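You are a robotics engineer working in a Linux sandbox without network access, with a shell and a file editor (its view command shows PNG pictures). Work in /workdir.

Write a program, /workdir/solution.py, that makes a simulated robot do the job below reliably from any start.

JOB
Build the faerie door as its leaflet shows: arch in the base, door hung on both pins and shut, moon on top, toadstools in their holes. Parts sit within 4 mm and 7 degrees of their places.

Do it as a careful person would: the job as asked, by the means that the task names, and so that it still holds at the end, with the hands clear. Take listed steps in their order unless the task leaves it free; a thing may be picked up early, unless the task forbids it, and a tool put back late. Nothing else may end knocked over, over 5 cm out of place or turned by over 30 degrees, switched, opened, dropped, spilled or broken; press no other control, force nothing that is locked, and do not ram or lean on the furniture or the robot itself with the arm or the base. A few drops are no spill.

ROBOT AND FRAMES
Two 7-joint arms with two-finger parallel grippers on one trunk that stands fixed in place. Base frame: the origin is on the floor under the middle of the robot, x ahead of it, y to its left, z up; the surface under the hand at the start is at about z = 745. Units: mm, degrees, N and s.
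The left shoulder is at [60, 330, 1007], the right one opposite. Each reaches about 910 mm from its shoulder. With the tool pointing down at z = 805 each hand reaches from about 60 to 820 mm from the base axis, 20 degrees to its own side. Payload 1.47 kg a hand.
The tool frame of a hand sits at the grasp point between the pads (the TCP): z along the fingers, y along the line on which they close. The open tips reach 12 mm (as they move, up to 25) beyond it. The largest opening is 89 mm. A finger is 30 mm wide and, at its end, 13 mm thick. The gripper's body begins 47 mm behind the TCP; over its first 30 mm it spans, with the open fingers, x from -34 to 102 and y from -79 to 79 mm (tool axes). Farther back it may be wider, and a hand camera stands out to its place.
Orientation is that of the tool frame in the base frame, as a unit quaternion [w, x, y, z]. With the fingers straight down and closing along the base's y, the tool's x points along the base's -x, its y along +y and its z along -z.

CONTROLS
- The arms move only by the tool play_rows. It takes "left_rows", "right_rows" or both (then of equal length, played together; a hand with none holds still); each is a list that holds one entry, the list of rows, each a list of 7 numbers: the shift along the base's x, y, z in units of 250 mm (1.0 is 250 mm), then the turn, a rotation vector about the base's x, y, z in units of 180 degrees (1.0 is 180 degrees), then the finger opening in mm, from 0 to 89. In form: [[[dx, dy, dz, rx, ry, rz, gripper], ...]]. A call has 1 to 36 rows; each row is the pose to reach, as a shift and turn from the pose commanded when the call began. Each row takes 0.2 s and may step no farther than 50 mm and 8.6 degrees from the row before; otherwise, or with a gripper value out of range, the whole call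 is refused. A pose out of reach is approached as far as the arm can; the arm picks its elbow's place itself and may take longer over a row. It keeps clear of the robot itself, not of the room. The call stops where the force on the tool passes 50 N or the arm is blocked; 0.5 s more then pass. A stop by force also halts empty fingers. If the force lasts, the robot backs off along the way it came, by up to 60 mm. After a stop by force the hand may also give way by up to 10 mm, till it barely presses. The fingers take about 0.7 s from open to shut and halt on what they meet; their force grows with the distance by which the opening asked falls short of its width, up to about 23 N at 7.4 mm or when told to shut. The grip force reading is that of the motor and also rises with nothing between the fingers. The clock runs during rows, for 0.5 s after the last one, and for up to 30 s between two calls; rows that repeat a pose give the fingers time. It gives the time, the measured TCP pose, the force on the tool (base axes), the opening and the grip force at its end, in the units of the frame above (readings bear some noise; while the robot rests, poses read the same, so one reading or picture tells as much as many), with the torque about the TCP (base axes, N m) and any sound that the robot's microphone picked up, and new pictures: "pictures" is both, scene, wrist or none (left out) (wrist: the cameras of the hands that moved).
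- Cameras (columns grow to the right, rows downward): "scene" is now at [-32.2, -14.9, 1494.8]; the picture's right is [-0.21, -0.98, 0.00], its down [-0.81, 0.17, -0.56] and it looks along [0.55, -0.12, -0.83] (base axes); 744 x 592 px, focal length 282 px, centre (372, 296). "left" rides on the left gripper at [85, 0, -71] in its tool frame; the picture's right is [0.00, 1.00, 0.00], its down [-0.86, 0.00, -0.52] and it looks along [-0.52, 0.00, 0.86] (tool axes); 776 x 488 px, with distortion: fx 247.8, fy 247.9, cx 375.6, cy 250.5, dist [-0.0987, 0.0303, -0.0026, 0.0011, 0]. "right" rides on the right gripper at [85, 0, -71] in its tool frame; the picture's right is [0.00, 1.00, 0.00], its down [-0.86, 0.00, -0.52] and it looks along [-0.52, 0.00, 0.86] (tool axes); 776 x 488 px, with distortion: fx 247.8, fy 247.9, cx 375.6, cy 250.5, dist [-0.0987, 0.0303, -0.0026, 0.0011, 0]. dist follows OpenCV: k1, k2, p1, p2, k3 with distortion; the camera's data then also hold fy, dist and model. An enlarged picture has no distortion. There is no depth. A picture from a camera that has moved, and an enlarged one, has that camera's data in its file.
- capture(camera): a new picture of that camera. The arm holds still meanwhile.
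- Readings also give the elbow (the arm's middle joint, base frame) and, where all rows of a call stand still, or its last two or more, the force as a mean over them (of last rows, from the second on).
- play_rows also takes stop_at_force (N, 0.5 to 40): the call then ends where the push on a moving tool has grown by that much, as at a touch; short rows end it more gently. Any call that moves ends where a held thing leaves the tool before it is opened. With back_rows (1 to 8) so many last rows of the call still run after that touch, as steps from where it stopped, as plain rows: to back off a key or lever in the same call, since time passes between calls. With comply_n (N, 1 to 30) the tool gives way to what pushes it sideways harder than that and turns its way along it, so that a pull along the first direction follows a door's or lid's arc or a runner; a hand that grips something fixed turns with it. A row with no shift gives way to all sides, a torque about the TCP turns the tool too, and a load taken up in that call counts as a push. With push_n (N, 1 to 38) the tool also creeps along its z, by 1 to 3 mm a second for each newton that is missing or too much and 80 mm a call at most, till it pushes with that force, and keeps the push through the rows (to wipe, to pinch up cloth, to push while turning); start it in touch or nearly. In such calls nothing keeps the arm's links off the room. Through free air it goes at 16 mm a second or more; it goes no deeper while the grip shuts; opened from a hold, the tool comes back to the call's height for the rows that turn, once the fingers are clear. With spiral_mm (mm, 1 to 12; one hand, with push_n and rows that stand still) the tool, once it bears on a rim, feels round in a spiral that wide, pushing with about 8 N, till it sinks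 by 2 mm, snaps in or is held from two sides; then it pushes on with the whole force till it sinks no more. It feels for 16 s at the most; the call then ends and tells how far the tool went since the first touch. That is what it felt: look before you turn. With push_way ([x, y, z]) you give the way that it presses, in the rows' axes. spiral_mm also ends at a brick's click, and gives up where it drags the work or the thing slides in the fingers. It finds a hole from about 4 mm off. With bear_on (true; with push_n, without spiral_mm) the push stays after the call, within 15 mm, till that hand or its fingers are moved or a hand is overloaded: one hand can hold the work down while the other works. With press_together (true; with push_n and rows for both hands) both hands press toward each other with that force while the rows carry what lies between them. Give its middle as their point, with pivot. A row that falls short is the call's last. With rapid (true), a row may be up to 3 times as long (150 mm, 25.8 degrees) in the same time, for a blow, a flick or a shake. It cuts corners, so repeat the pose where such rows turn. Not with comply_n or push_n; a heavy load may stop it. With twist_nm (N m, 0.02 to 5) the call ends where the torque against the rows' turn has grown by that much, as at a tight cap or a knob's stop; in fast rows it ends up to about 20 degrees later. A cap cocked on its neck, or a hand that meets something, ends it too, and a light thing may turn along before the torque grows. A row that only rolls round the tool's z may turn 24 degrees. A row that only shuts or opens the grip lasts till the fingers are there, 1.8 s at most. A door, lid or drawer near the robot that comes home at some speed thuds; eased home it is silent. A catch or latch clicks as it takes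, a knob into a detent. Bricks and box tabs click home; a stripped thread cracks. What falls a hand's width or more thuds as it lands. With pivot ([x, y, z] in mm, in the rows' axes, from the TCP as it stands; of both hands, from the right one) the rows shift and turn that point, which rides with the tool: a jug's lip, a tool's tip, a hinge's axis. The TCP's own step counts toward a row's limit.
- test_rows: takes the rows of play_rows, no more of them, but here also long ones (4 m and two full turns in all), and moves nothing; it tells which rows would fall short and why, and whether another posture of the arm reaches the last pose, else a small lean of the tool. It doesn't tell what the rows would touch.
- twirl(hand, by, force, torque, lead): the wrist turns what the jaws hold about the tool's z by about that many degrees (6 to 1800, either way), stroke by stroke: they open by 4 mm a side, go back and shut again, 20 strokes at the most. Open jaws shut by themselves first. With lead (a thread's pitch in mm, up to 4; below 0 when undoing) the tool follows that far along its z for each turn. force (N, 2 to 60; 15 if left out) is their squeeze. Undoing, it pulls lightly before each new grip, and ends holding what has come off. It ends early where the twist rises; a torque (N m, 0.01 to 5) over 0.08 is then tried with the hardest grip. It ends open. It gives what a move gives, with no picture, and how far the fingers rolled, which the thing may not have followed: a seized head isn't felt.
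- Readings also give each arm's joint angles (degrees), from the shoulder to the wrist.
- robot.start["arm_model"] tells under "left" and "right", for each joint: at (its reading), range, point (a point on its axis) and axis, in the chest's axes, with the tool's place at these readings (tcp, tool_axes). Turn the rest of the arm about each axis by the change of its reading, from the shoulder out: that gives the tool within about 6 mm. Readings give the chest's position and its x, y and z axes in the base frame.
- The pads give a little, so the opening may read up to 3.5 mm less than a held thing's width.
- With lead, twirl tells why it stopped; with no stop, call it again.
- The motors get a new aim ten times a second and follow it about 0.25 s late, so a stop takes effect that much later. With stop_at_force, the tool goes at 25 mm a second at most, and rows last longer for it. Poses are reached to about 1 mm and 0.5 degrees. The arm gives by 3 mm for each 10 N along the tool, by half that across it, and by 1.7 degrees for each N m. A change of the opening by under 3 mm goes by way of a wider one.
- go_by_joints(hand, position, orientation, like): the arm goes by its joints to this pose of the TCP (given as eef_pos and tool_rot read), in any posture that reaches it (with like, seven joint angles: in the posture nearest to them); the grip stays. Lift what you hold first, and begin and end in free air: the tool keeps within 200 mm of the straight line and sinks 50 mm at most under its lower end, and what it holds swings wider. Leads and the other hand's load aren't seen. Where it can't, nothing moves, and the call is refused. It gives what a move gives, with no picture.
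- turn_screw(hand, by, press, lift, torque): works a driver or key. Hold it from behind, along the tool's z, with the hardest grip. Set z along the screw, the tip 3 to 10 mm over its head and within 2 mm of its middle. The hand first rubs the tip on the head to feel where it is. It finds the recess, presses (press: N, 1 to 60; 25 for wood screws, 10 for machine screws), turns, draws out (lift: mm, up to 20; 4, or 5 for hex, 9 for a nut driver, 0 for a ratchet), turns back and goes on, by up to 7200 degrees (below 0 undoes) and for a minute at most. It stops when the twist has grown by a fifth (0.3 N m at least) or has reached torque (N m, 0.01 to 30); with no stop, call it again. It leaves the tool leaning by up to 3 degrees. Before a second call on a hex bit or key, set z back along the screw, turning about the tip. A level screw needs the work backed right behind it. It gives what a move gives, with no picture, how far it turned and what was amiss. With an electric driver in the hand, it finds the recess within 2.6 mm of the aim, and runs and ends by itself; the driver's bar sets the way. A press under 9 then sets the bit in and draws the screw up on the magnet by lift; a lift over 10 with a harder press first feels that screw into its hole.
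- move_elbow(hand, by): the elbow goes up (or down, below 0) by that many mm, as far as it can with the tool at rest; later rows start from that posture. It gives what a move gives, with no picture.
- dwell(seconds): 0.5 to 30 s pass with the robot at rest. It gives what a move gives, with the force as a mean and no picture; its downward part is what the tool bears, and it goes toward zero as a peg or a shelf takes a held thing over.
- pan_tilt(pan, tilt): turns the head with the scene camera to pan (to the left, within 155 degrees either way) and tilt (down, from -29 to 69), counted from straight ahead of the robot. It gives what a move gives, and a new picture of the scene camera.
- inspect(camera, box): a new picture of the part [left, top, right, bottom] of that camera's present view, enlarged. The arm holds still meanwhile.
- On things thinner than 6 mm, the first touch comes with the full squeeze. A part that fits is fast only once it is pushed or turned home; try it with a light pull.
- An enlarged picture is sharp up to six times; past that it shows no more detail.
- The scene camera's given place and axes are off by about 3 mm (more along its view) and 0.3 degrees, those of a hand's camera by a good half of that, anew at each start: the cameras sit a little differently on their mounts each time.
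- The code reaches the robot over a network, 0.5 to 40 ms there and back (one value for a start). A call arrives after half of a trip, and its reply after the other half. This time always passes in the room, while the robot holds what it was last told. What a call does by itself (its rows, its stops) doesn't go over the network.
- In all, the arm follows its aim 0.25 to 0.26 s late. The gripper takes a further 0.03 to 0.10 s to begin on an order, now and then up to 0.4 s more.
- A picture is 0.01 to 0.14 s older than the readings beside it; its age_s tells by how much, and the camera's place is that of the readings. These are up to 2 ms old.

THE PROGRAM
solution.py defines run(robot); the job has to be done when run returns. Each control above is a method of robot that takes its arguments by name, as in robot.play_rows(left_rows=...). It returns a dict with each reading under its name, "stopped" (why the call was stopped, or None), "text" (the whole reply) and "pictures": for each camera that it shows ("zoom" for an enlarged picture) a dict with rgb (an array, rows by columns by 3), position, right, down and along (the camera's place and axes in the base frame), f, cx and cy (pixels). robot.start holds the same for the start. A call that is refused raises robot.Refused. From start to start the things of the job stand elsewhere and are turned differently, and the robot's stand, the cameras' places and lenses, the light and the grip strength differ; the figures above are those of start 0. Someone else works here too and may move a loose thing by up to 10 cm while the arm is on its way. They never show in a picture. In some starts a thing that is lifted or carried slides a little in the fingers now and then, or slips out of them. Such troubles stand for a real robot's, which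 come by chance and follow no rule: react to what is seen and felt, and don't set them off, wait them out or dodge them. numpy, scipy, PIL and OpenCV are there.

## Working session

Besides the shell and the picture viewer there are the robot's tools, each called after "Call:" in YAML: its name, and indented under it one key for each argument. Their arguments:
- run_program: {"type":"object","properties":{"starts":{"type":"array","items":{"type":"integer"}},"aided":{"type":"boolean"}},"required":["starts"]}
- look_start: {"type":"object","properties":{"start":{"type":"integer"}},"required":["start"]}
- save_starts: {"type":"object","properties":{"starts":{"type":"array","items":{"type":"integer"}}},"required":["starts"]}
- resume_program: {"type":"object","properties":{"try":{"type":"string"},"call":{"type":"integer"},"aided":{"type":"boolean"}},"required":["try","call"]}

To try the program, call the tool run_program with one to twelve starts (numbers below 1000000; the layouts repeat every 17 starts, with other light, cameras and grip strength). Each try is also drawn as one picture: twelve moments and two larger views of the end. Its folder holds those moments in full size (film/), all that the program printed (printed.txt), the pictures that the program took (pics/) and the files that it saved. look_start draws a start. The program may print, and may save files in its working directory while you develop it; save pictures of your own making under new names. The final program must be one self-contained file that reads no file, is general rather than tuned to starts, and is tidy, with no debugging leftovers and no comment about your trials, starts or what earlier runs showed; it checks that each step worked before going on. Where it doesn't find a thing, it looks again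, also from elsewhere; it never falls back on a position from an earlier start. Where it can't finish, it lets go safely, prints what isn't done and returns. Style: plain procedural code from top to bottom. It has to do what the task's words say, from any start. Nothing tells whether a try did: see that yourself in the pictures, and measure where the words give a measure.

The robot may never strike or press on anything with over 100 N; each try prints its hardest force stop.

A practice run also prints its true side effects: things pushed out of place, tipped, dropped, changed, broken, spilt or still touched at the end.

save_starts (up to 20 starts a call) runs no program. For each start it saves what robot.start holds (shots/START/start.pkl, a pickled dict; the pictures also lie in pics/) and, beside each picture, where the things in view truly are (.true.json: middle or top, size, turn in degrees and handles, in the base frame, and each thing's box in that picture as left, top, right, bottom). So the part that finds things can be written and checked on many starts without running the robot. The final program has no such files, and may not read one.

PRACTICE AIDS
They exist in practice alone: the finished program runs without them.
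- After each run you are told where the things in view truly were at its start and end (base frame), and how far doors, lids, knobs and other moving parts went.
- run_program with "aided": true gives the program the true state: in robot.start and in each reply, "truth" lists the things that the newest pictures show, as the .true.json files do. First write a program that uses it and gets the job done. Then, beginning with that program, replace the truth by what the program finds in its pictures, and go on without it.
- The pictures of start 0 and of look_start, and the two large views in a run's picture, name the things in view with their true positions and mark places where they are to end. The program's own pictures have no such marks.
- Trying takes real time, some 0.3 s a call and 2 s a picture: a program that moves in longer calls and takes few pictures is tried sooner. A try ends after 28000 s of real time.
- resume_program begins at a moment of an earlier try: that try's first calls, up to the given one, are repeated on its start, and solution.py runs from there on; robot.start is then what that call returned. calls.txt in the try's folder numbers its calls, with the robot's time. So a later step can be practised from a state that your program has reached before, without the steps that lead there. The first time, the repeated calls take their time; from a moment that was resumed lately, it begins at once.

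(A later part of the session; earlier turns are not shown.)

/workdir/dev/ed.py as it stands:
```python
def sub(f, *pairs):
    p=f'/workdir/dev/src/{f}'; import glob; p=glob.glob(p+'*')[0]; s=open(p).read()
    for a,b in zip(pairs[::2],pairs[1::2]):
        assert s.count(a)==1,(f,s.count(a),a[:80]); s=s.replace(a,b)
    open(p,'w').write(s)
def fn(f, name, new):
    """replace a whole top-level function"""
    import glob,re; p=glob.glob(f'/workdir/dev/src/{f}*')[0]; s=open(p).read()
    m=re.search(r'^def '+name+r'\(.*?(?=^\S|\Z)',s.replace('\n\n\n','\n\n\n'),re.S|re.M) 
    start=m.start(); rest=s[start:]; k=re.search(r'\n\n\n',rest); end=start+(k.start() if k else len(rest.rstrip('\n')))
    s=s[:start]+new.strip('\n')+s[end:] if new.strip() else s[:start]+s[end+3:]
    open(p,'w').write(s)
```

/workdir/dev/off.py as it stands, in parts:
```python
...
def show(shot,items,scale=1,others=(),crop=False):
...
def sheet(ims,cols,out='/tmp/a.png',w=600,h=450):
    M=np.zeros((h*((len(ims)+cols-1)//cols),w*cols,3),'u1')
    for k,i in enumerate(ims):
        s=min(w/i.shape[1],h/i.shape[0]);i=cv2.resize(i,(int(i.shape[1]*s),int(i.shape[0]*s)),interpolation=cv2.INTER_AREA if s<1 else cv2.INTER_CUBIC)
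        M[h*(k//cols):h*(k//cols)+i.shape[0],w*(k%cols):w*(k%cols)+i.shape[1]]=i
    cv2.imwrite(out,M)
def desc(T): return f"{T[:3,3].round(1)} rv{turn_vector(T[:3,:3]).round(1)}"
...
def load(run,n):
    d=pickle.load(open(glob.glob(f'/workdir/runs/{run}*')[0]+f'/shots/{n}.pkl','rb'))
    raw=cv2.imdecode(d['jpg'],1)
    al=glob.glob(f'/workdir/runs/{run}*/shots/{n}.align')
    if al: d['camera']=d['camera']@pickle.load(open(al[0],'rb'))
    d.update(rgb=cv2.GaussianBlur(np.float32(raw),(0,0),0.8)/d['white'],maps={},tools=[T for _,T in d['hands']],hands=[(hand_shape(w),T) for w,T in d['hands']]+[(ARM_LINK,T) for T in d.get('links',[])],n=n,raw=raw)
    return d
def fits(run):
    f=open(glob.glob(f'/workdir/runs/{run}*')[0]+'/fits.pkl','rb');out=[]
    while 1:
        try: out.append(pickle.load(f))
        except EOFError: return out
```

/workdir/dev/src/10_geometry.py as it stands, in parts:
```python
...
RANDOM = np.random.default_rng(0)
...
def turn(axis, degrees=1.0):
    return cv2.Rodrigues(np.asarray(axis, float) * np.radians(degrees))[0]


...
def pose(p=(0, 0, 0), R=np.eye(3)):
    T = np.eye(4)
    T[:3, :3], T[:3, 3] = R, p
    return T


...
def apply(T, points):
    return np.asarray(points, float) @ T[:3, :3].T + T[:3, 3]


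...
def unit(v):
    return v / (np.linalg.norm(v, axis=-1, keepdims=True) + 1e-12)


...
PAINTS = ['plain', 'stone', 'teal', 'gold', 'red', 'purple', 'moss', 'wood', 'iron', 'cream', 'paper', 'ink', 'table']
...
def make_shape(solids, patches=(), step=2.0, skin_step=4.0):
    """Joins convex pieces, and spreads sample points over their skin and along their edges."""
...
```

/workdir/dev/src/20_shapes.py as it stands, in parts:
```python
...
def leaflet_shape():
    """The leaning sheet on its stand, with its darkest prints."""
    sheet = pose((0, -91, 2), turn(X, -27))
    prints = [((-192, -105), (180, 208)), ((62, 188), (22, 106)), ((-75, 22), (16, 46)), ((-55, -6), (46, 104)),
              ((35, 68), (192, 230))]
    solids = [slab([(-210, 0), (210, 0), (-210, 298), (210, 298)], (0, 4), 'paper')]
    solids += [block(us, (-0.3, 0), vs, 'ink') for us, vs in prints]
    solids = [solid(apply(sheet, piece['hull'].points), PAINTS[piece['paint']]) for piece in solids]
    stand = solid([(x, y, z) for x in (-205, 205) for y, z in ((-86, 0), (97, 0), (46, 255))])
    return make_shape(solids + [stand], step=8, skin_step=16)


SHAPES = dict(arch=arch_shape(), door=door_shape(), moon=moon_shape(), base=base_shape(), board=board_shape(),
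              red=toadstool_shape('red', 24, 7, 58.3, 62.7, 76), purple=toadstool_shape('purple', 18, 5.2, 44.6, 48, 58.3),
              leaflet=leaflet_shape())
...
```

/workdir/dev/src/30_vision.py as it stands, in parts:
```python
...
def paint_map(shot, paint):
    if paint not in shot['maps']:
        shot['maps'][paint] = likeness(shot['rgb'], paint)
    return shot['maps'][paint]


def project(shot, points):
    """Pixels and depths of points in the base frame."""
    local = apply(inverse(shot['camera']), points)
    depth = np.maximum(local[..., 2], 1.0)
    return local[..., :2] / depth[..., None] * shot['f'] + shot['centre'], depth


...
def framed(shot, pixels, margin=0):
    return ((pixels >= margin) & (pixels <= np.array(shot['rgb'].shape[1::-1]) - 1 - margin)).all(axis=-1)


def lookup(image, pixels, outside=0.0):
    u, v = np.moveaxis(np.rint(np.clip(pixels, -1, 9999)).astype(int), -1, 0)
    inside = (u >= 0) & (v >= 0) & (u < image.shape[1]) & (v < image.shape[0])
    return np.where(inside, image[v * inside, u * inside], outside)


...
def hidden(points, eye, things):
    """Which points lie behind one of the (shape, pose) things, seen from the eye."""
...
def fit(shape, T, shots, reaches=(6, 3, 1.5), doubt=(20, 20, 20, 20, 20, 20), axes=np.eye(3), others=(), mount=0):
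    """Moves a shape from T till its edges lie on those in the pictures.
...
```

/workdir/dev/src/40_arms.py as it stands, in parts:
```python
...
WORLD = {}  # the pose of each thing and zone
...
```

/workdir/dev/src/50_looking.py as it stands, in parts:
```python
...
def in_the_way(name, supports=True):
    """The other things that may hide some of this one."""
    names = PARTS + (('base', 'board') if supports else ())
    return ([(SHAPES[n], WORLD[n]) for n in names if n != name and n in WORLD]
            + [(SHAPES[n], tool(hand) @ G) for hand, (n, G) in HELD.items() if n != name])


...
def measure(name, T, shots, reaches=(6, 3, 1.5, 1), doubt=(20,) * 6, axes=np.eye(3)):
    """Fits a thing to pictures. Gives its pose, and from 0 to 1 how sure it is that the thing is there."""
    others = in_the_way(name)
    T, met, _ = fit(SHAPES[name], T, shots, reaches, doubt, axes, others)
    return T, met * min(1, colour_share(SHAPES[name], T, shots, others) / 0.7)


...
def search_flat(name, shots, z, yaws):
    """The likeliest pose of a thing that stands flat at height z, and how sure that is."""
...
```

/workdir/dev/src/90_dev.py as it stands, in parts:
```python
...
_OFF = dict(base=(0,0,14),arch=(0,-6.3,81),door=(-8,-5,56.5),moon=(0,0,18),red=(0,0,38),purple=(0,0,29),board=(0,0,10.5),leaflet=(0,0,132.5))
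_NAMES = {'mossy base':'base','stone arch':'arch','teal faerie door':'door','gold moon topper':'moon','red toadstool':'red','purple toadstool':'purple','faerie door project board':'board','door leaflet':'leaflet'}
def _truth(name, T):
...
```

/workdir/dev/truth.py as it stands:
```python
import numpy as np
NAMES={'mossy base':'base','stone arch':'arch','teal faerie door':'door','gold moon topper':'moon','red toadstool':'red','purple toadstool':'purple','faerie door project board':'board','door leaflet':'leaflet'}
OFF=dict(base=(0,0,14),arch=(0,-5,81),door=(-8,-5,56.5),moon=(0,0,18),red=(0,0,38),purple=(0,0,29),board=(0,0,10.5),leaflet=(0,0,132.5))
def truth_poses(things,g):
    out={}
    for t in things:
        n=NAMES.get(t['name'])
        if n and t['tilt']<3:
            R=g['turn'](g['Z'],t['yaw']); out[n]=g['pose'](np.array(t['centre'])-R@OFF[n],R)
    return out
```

View /tmp/a.png

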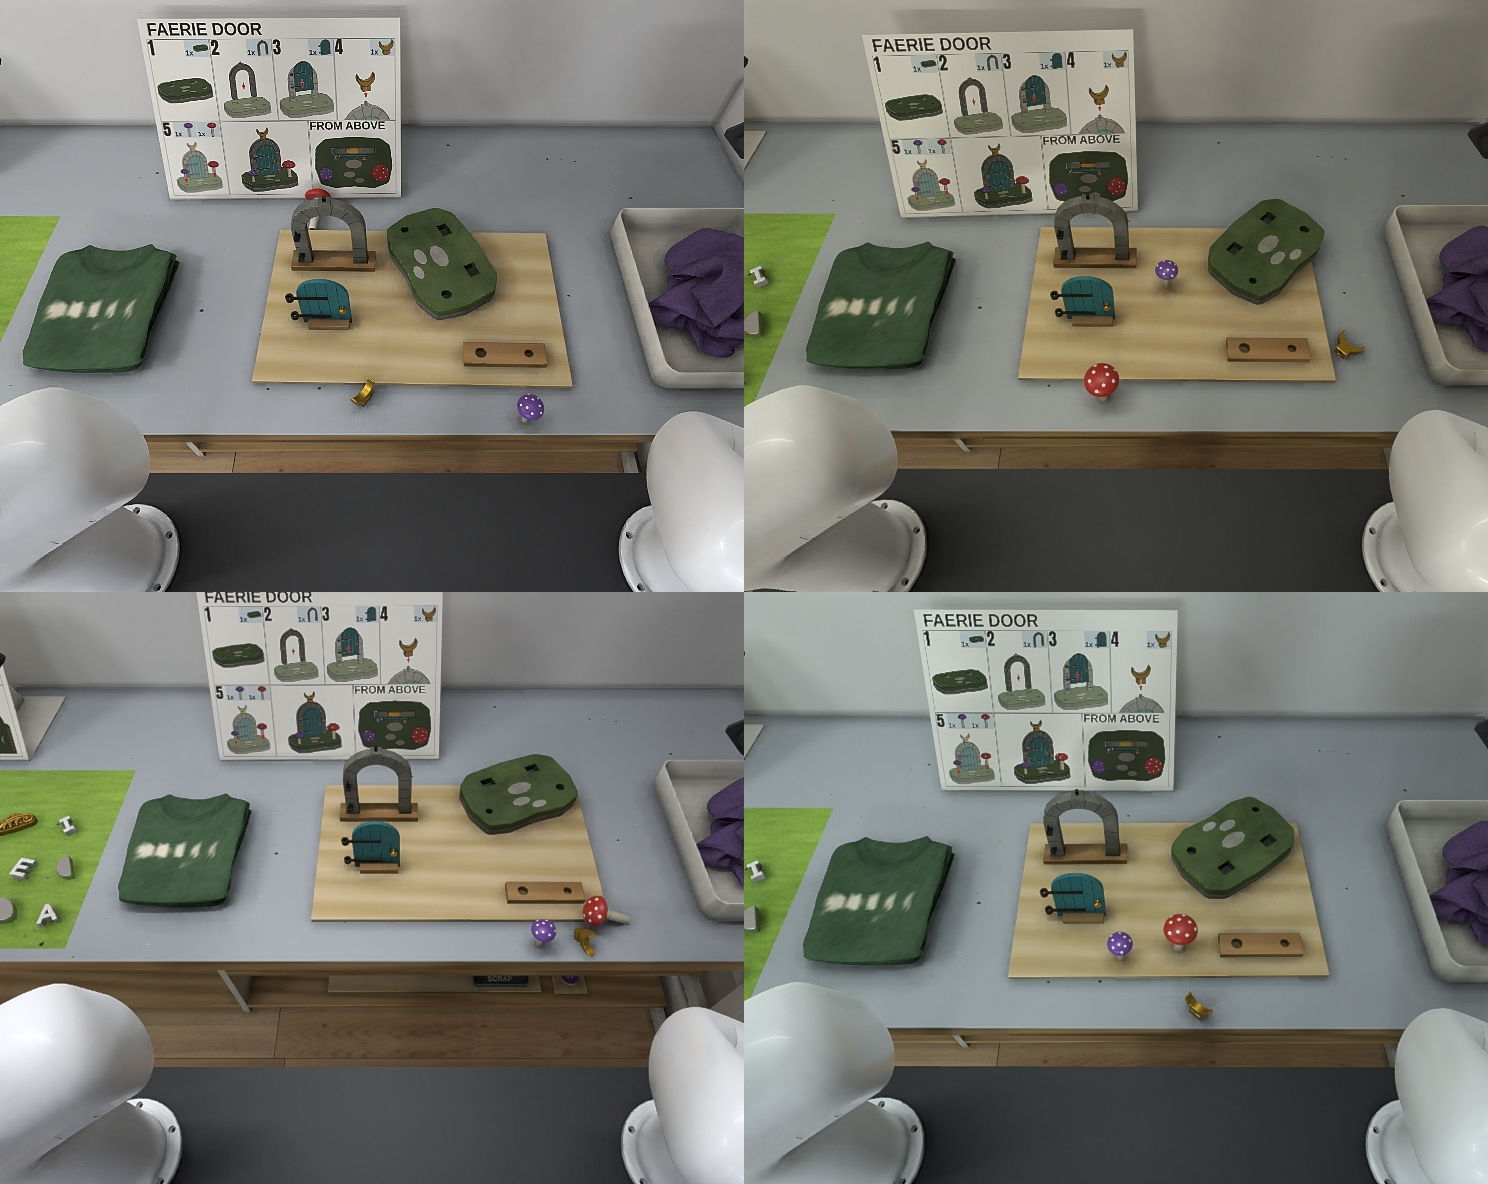

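```bash
cd /workdir; cat > /tmp/v.py <<'EOF'
exec(open('/workdir/dev/off.py').read())
ims=[]
for run,(x,y,yaw) in (('014_start15',(738,209,-89)),('014_start5',(693,227,-88)),('013_start2',(786,27,-93))):
    s=load(run,1); T=pose((x,y,745),turn(Z,yaw))
    ims.append(show(s,[(SHAPES['leaflet'],T)],1))
    m=np.dstack([paint_map(s,PAINTS.index(p)) for p in ('paper','ink','ink')])
    ims.append((m*255).astype('u1'))
    print(s['white'], fit(SHAPES['leaflet'],T,[s],(8,4,2),(20,20,.01,.002,.002,10))[:2])
sheet(ims,2,w=700,h=480)
EOF
python3 /tmp/v.py
```

```text
[122.31 125.05 127.75] (array([[  0.01,   1.  ,  -0.  , 738.37],
       [ -1.  ,   0.01,  -0.  , 211.34],
       [ -0.  ,   0.  ,   1.  , 745.  ],
       [  0.  ,   0.  ,   0.  ,   1.  ]]), 0.3837536136300325)
[122.47 124.44 118.54] (array([[  0.04,   1.  ,  -0.  , 699.17],
       [ -1.  ,   0.04,  -0.  , 226.97],
       [ -0.  ,   0.  ,   1.  , 745.  ],
       [  0.  ,   0.  ,   0.  ,   1.  ]]), 0.35852202706460823)
[145.71 141.48 139.95] (array([[ -0.04,   1.  ,   0.  , 788.55],
       [ -1.  ,  -0.04,   0.  ,  30.18],
       [  0.  ,   0.  ,   1.  , 745.  ],
       [  0.  ,   0.  ,   0.  ,   1.  ]]), 0.37481085440838735)
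```

View /tmp/a.png

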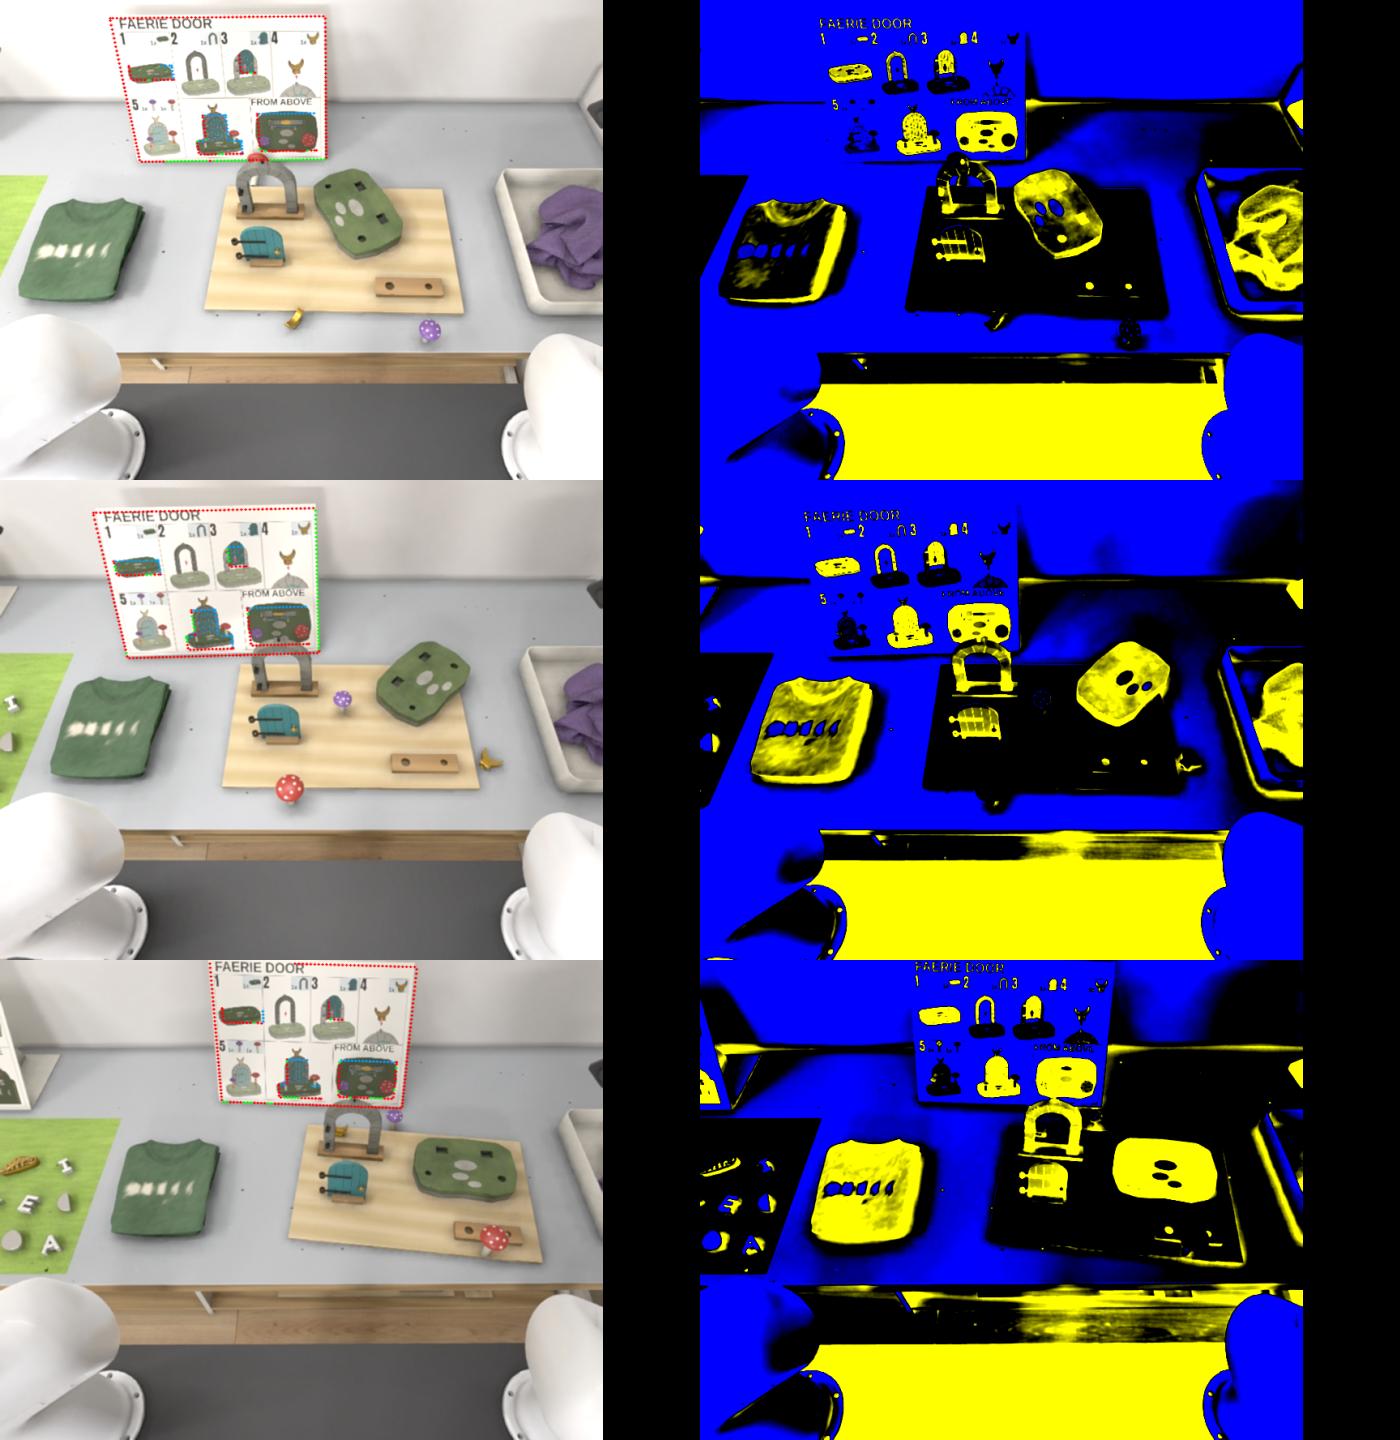

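```bash
cd /workdir; cat > /tmp/e.py <<'EOF'
exec(open('/workdir/dev/ed.py').read())
sub('20',"""    return make_shape(solids + [stand], step=8, skin_step=16)""",
"""    shape = make_shape(solids + [stand], step=8, skin_step=12)
    front = shape['skin'][shape['skin'][:, 3:6] @ sheet[:3, 1] < -0.9]
    ink = front[front[:, 6] == PAINTS.index('ink')]
    return dict(shape, skin=RANDOM.permutation(np.vstack([front] + [ink] * 4)))""")
fn('30','colour_share','''
def colour_share(shape, T, shots, others, paint):
    """Of the shape's visible skin that has this paint, the share that shows it in the pictures; a half if none is visible."""
    skin = shape['skin'][shape['skin'][:, 6] == paint][:400]
    points, met, seen = apply(T, skin[:, :3]), 1, 2
    for shot in shots:
        eye, pixels = shot['camera'][:3, 3], project(shot, points)[0]
        facing = (skin[:, 3:6] @ T[:3, :3].T * unit(eye - points)).sum(axis=1).clip(0) * framed(shot, pixels)
        facing[facing > 0] *= ~hidden(points[facing > 0], eye, [(shape, T), *others, *shot['hands']])
        met, seen = met + facing @ lookup(paint_map(shot, paint), pixels), seen + facing.sum()
    return float(met / seen)
''')
EOF
python3 /tmp/e.py; cat > /tmp/v.py <<'EOF'
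exec(open('/workdir/dev/off.py').read())
exec(''.join(open(f).read() for f in sorted(glob.glob('/workdir/dev/src/[4567]*.py'))).replace('colour_share(SHAPES[name], T, shots, others)',"colour_share(SHAPES[name], T, shots, others, SHAPES[name]['paint'])"))
for run in ('014_start15','014_start5','013_start2','014_start6','014_start3','013_start3'):
    for n in (1,2,3):
        s=load(run,n)
        if s['cam']!='scene': continue
        WORLD.clear();t=time.time()
        T,sure=search_flat('leaflet',[s],745,(-150,-30))
        tr=[t for t in s['truth'] if t['name']=='door leaflet']
        print(run,n,desc(T),round(sure,2),tr and (tr[0]['centre'],tr[0]['yaw']))
iron=PAINTS.index('iron')
for run in ('014_start15','014_start5','014_start6','014_start3'):
    k=0
    for name,T,ns,W in fits(run):
        if name in('arch','door') and len(ns) in (2,4) and k<9:
            k+=1
            shots=[load(run,n) for n in ns];WORLD.clear();WORLD.update(W);out=[]
            for spin in (0,180):
                F,sure=measure(name,T@pose(R=turn(Z,spin)),shots,(4,2,1.5,1))
                out.append((round(sure,2),round(colour_share(SHAPES[name],F,shots,in_the_way(name),iron),2)))
            print(run,name,ns,out)
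EOF
python3 /tmp/v.py
```

```text
014_start15 1 [738.4 211.3 745. ] rv[  0.    0.  -89.4] 0.38 []
014_start15 2 [185.9 240.3 745. ] rv[ -0.   -0.  -89.6] 0.02 []
014_start15 3 [124.8 159.3 745. ] rv[  0.    0.  -89.9] 0.02 []
014_start5 1 [699.2 227.  745. ] rv[  0.    0.  -87.9] 0.36 []
014_start5 2 [700.  225.9 745. ] rv[  0.    0.  -87.8] 0.37 []
014_start5 3 [698.3 228.3 745. ] rv[  0.    0.  -87.9] 0.35 []
013_start2 1 [788.6  30.2 745. ] rv[ -0.   -0.  -92.6] 0.37 []
013_start2 2 [788.7  30.2 745. ] rv[ -0.   -0.  -92.5] 0.38 []
013_start2 3 [788.2  30.3 745. ] rv[ -0.   -0.  -92.6] 0.37 []
014_start6 1 [153.7 -79.4 745. ] rv[   0.     0.  -107.3] 0.01 []
014_start6 2 [  78.5 -273.1  745. ] rv[  -0.     0.  -138.9] 0.01 []
014_start3 1 [735.8 157.3 745. ] rv[ -0.   -0.  -90.3] 0.39 []
014_start3 2 [736.  158.3 745. ] rv[ -0.   -0.  -90.3] 0.42 []
014_start3 3 [735.7 156.6 745. ] rv[ -0.   -0.  -90.2] 0.4 []
013_start3 1 [735.8 157.3 745. ] rv[ -0.   -0.  -90.3] 0.39 []
013_start3 2 [736.2 158.2 745. ] rv[  0.   -0.  -90.3] 0.42 []
013_start3 3 [735.8 156.5 745. ] rv[ -0.   -0.  -90.3] 0.4 []
014_start15 door [12, 13, 14, 15] [(0.16, 0.09), (0.12, 0.01)]
014_start15 arch [12, 13, 14, 15] [(0.3, 0.04), (0.33, 0.24)]
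014_start15 arch [16, 17] [(0.65, 0.21), (0.77, 0.57)]
014_start15 arch [30, 31] [(0.65, 0.35), (0.71, 0.82)]
014_start15 door [32, 33] [(0.59, 0.47), (0.37, 0.12)]
014_start15 door [42, 43] [(0.8, 0.89), (0.59, 0.02)]
014_start15 arch [42, 43] [(0.77, 0.65), (0.88, 0.68)]
014_start15 door [52, 53] [(0.0, 0.01), (0.0, 0.02)]
014_start15 door [54, 55, 56, 57] [(0.02, 0.02), (0.02, 0.07)]
014_start5 door [12, 13, 14, 15] [(0.47, 0.24), (0.34, 0.14)]
014_start5 arch [12, 13, 14, 15] [(0.7, 0.41), (0.68, 0.25)]
014_start5 arch [16, 17] [(0.76, 0.59), (0.64, 0.18)]
014_start5 arch [26, 27] [(0.79, 0.88), (0.72, 0.37)]
014_start5 door [28, 29] [(0.65, 0.59), (0.39, 0.14)]
014_start5 door [38, 39] [(0.7, 0.83), (0.5, 0.09)]
014_start5 arch [38, 39] [(0.68, 0.83), (0.71, 0.62)]
014_start5 door [40, 41] [(0.72, 0.9), (0.62, 0.78)]
014_start5 arch [40, 41] [(0.79, 0.87), (0.73, 0.3)]
014_start6 door [11, 12, 13, 14] [(0.49, 0.41), (0.33, 0.16)]
014_start6 arch [11, 12, 13, 14] [(0.74, 0.58), (0.73, 0.35)]
014_start6 arch [15, 16] [(0.8, 0.63), (0.66, 0.13)]
014_start6 arch [25, 26] [(0.72, 0.84), (0.66, 0.38)]
014_start6 door [27, 28] [(0.64, 0.53), (0.44, 0.14)]
014_start6 door [59, 60] [(0.74, 0.78), (0.59, 0.14)]
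014_start6 arch [59, 60] [(0.84, 0.86), (0.8, 0.06)]
014_start6 door [61, 62] [(0.69, 0.83), (0.6, 0.49)]
014_start6 arch [61, 62] [(0.75, 0.77), (0.72, 0.47)]
014_start3 door [12, 13, 14, 15] [(0.5, 0.2), (0.42, 0.11)]
014_start3 arch [12, 13, 14, 15] [(0.71, 0.48), (0.73, 0.33)]
014_start3 arch [16, 17] [(0.76, 0.45), (0.65, 0.14)]
014_start3 arch [26, 27] [(0.74, 0.81), (0.69, 0.24)]
014_start3 door [28, 29] [(0.59, 0.61), (0.33, 0.15)]
014_start3 door [38, 39] [(0.64, 0.89), (0.56, 0.08)]
014_start3 arch [38, 39] [(0.73, 0.8), (0.68, 0.06)]
014_start3 door [40, 41] [(0.76, 0.94), (0.51, 0.31)]
014_start3 arch [40, 41] [(0.7, 0.83), (0.62, 0.27)]
```

```bash
cd /workdir; python3 - <<'EOF'
import json,glob
th={}
for s in range(17):
    for c in ('scene','left','right'):
        for t in json.load(open(f'shots/{s}/pics/000_{c}.true.json'))['things']: th.setdefault(t['name'],t)
for n,t in th.items(): print(n,{k:v for k,v in t.items() if k not in('name','box')})
EOF
cat dev/plantest.py; awk '$1>=150 && $1<=200' runs/014_start6/log.txt | grep -v ' play ' | cut -c1-200 | head -70
```

```text
mossy base {'centre': [449.0, -344.0, 768.0], 'size': [201.0, 135.0, 28.0], 'yaw': -12.0, 'tilt': 0, 'foot_top_z': [754.0, 782.0]}
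stone arch {'centre': [502.0, -11.0, 835.0], 'size': [112.0, 29.0, 162.0], 'yaw': -98.0, 'tilt': 0, 'foot_top_z': [754.0, 916.0]}
teal faerie door {'centre': [396.0, 12.0, 810.0], 'size': [90.0, 16.0, 113.0], 'yaw': -98.0, 'tilt': 0, 'foot_top_z': [754.0, 867.0]}
gold moon topper {'centre': [492.0, -106.0, 772.0], 'size': [40.0, 14.0, 36.0], 'yaw': -176.0, 'tilt': 0, 'foot_top_z': [754.0, 790.0]}
red toadstool {'centre': [359.0, -208.0, 792.0], 'size': [48.0, 48.0, 76.0], 'yaw': 141.0, 'tilt': 0, 'foot_top_z': [754.0, 830.0]}
purple toadstool {'centre': [344.0, -21.0, 783.0], 'size': [36.0, 36.0, 58.0], 'yaw': -62.0, 'tilt': 0, 'foot_top_z': [754.0, 812.0]}
faerie door project board {'centre': [420.0, -131.0, 755.0], 'size': [460.0, 280.0, 21.0], 'yaw': -98.0, 'tilt': 0, 'foot_top_z': [745.0, 766.0]}
door leaflet {'centre': [715.0, 87.0, 878.0], 'size': [420.0, 193.0, 265.0], 'yaw': -90.0, 'tilt': 0, 'foot_top_z': [745.0, 1010.0]}
purple t-shirt {'centre': [431.0, -588.0, 783.0], 'corners': [[324.0, -570.0, 753.0], [393.0, -677.0, 752.0], [532.0, -591.0, 789.0], [393.0, -484.0, 753.0]], 'top_z': 855.0}
laundry tray {'centre': [427.0, -580.0, 772.0], 'size': [230.0, 300.0, 55.0], 'yaw': -90.0, 'tilt': 0, 'foot_top_z': [745.0, 800.0]}
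folded green t-shirt {'centre': [407.0, 455.0, 776.0], 'size': [189.0, 229.0, 21.0], 'yaw': -89.0, 'tilt': 0, 'foot_top_z': [766.0, 787.0]}
"""offline planner test: python3 dev/plantest.py layouts..."""
import sys,glob,pickle,json,time
sys.path.insert(0,'/workdir/dev')
exec(''.join(open(f).read() for f in sorted(glob.glob('/workdir/dev/src/[1-7]*.py'))))
from truth import *
np.set_printoptions(suppress=True,precision=1,linewidth=170)
def setup(s):
    st=pickle.load(open(f'/workdir/shots/{s}/start.pkl','rb'));STATE.update(st)
    th=sum([json.load(open(f'/workdir/shots/{s}/pics/000_{c}.true.json'))['things'] for c in ('scene','left','right')],[])
    WORLD.clear();WORLD.update(truth_poses(th,globals()));set_board(WORLD['board']);WORLD['walls']=pose()
    for h in HANDS:
        T=PARKED[h];x,y,z,w=Rotation.from_matrix(T[:3,:3]).as_quat()
        STATE[h+'_eef_pos']=T[:3,3];STATE[h+'_tool_rot']=[w,x,y,z];STATE[h+'_joint angles']=posture(h,T)
def why(hand,T,opening,load=None,ignore=()):
    q=posture(hand,T)
    if q is None: return 'no posture'
    return q.round(),{n:round(room(hand,T,q,opening,load,ignore=[m for m in WORLD if m!=n]),1) for n in ['none']+list(WORLD) if n not in ignore and room(hand,T,q,opening,load,ignore=[m for m in WORLD if m!=n])<10}
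if __name__=='__main__':
  for s in map(int,sys.argv[1:]):
    setup(s);out=[]
    for n in PARTS:
        if n not in WORLD: out.append(n+' ?');continue
        t=time.time();p=choose_move(n,[])
        out.append(f"{n}:{p and (p[0][0],p[1]['kind'],round(p[1]['cost']),p[2]['host'])} {time.time()-t:.0f}s".replace("'",'').replace(' ',''))
        g=p[2] if p and p[2]['host']!='board' else homes(n)[0]
        WORLD[n]=raised(g,-g['depth']) if n!='door' else WORLD['arch']@hung(0)
    print(s,*out,flush=True)
151  584s   locate door 
156  604s    measure door [#61,#62] <640.1,-194.7,784.4 yaw-67.2 z(0.015,-0.014,1.00)> sure 0.69 moved [1.5 2.8] ERR[ 0.3 -0.  -0.9] tilt1.2/1 yaw-0.2
156  604s   locate -> [#61,#62]
156  605s   measure arch [#61,#62] <652.8,-190.5,767.1 yaw-66.6 z(-0.001,0.001,1.00)> sure 0.75 moved [0.6 1.9] ERR[-0.1  0.2  0.1] tilt0.1/0 yaw0.4
156  605s   door_angle -> 0.62 (0.0s)
156  605s  fit_part -> True
156  605s  fit_part moon 
156  605s   locate moon 
160  618s    measure moon [#63,#64] <356.2,-265.8,752.6 yaw-154.3 z(-0.834,-0.382,0.40)> sure 0.73 moved [0.8 1.5] ERR[ 0.2 -0.6 -0.3] tilt66.6/66 yaw1.7
160  618s   locate -> [#63,#64]
160  619s   plan_move moon -> None (1.0s)
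160  619s   plan_move moon -> None (0.1s)
160  620s   plan_move moon -> None (0.5s)
160  620s   plan_move moon -> None (0.4s)
160  621s   plan_move moon -> None (0.7s)
160  622s   plan_move moon -> None (0.9s)
160  622s   clear_around moon 
160  622s    locate purple 
164  637s     measure purple [#65,#66] <338.4,-203.9,744.1 yaw-22.7 z(-0.000,0.000,1.00)> sure 0.77 moved [1.1 2. ] ERR[ 0.4  0.1 -0.9] tilt0.0/0 yaw-35.7
164  637s    locate -> [#65,#66]
164  639s    plan_move purple -> [right,grasp(0, 10, 180)c0<0.0,-1.4,55.8 yaw-90.0 z(0.000,0.174,-0.98)>,goal(board<170.0,-95.2,9.0 yaw-160.0 z(0.000,0.000,1.00)>)] (1.8s)
164  639s    take right purple grasp(0, 10, 180)c0<0.0,-1.4,55.8 yaw-90.0 z(0.000,0.174,-0.98)> 
166  646s     measure purple [#67] <337.9,-204.0,744.1 yaw112.3 z(-0.000,0.000,1.00)> sure 0.68 moved [0.5 0. ] ERR[-0.1  0.  -0.9] tilt0.0/0 yaw99.3
175  660s    put right goal(board<170.0,-95.2,9.0 yaw-160.0 z(0.000,0.000,1.00)>) 
177  667s     measure board [#68] <518.2,-88.2,745.0 yaw-89.9 z(-0.000,-0.000,1.00)> sure 0.64 moved [1.  0.1] ERR[1.2 1.8 0.5] tilt0.0/0 yaw0.1
177  667s     line_up right goal(board<170.0,-95.2,9.0 yaw-160.0 z(0.000,0.000,1.00)>) 
180  671s      hold purple #69 [0.59, 0.65] shift [ 1.2  0.2 -1.9] turn [-0.2 -0.4  0. ] [0.41, 0.41] ERR[0.6 0.2 0.9] tilt0.4/1 yaw98.9
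183  677s     lower right goal(board<170.0,-95.2,9.0 yaw-160.0 z(0.000,0.000,1.00)>) 
186  726s      measure board [#72] <518.1,-89.0,745.0 yaw-89.6 z(-0.000,0.000,1.00)> sure 0.58 moved [0.8 0.2] ERR[1.1 2.  0.5] tilt0.0/0 yaw0.4
189  730s      hold purple #73 [0.56, 0.6] shift [ 1.1 -0.2 -0.3] turn [ 0.1  0.9 -0. ] [0.39, 0.28] ERR[1.6 0.6 0.4] tilt1.0/1 yaw100.8
189  730s     lower -> True
189  730s     let_go right 
191  737s   locate moon 
195  748s    measure moon [#76,#77] <356.5,-266.0,752.7 yaw-154.0 z(-0.836,-0.377,0.40)> sure 0.72 moved [0.4 0.3] ERR[ 0.5 -0.7 -0.2] tilt66.5/66 yaw2.0
195  748s   locate -> [#76,#77]
195  748s   plan_move moon -> None (0.1s)
195  749s   plan_move moon -> None (0.1s)
195  749s   plan_move moon -> None (0.4s)
195  749s   plan_move moon -> None (0.4s)
195  750s   plan_move moon -> None (0.5s)
195  750s   plan_move moon -> None (0.7s)
195  750s   clear_around moon 
195  750s    locate red 
199  764s     measure red [#78,#79] <378.6,-349.3,750.1 yaw-7.8 z(0.011,0.906,0.42)> sure 0.55 moved [1.8 2.4] ERR[0.  0.1 0.2] tilt65.0/66 yaw167.2
199  764s    locate -> [#78,#79]
199  772s    plan_move red -> None (8.3s)
199  772s    locate arch 
```

```bash
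cd /workdir; cat > /tmp/v.py <<'EOF'
exec(open('/workdir/dev/off.py').read())
ims=[]
F=fits('014_start6')
for name,T,ns,W in F:
    if ns in ([63,64],[78,79]):
        for n in ns:
            s=load('014_start6',n); ims.append(show(s,[(SHAPES[name],T)],1))
sheet(ims,2,w=700,h=440)
EOF
python3 /tmp/v.py
```

```text
(no output)
```

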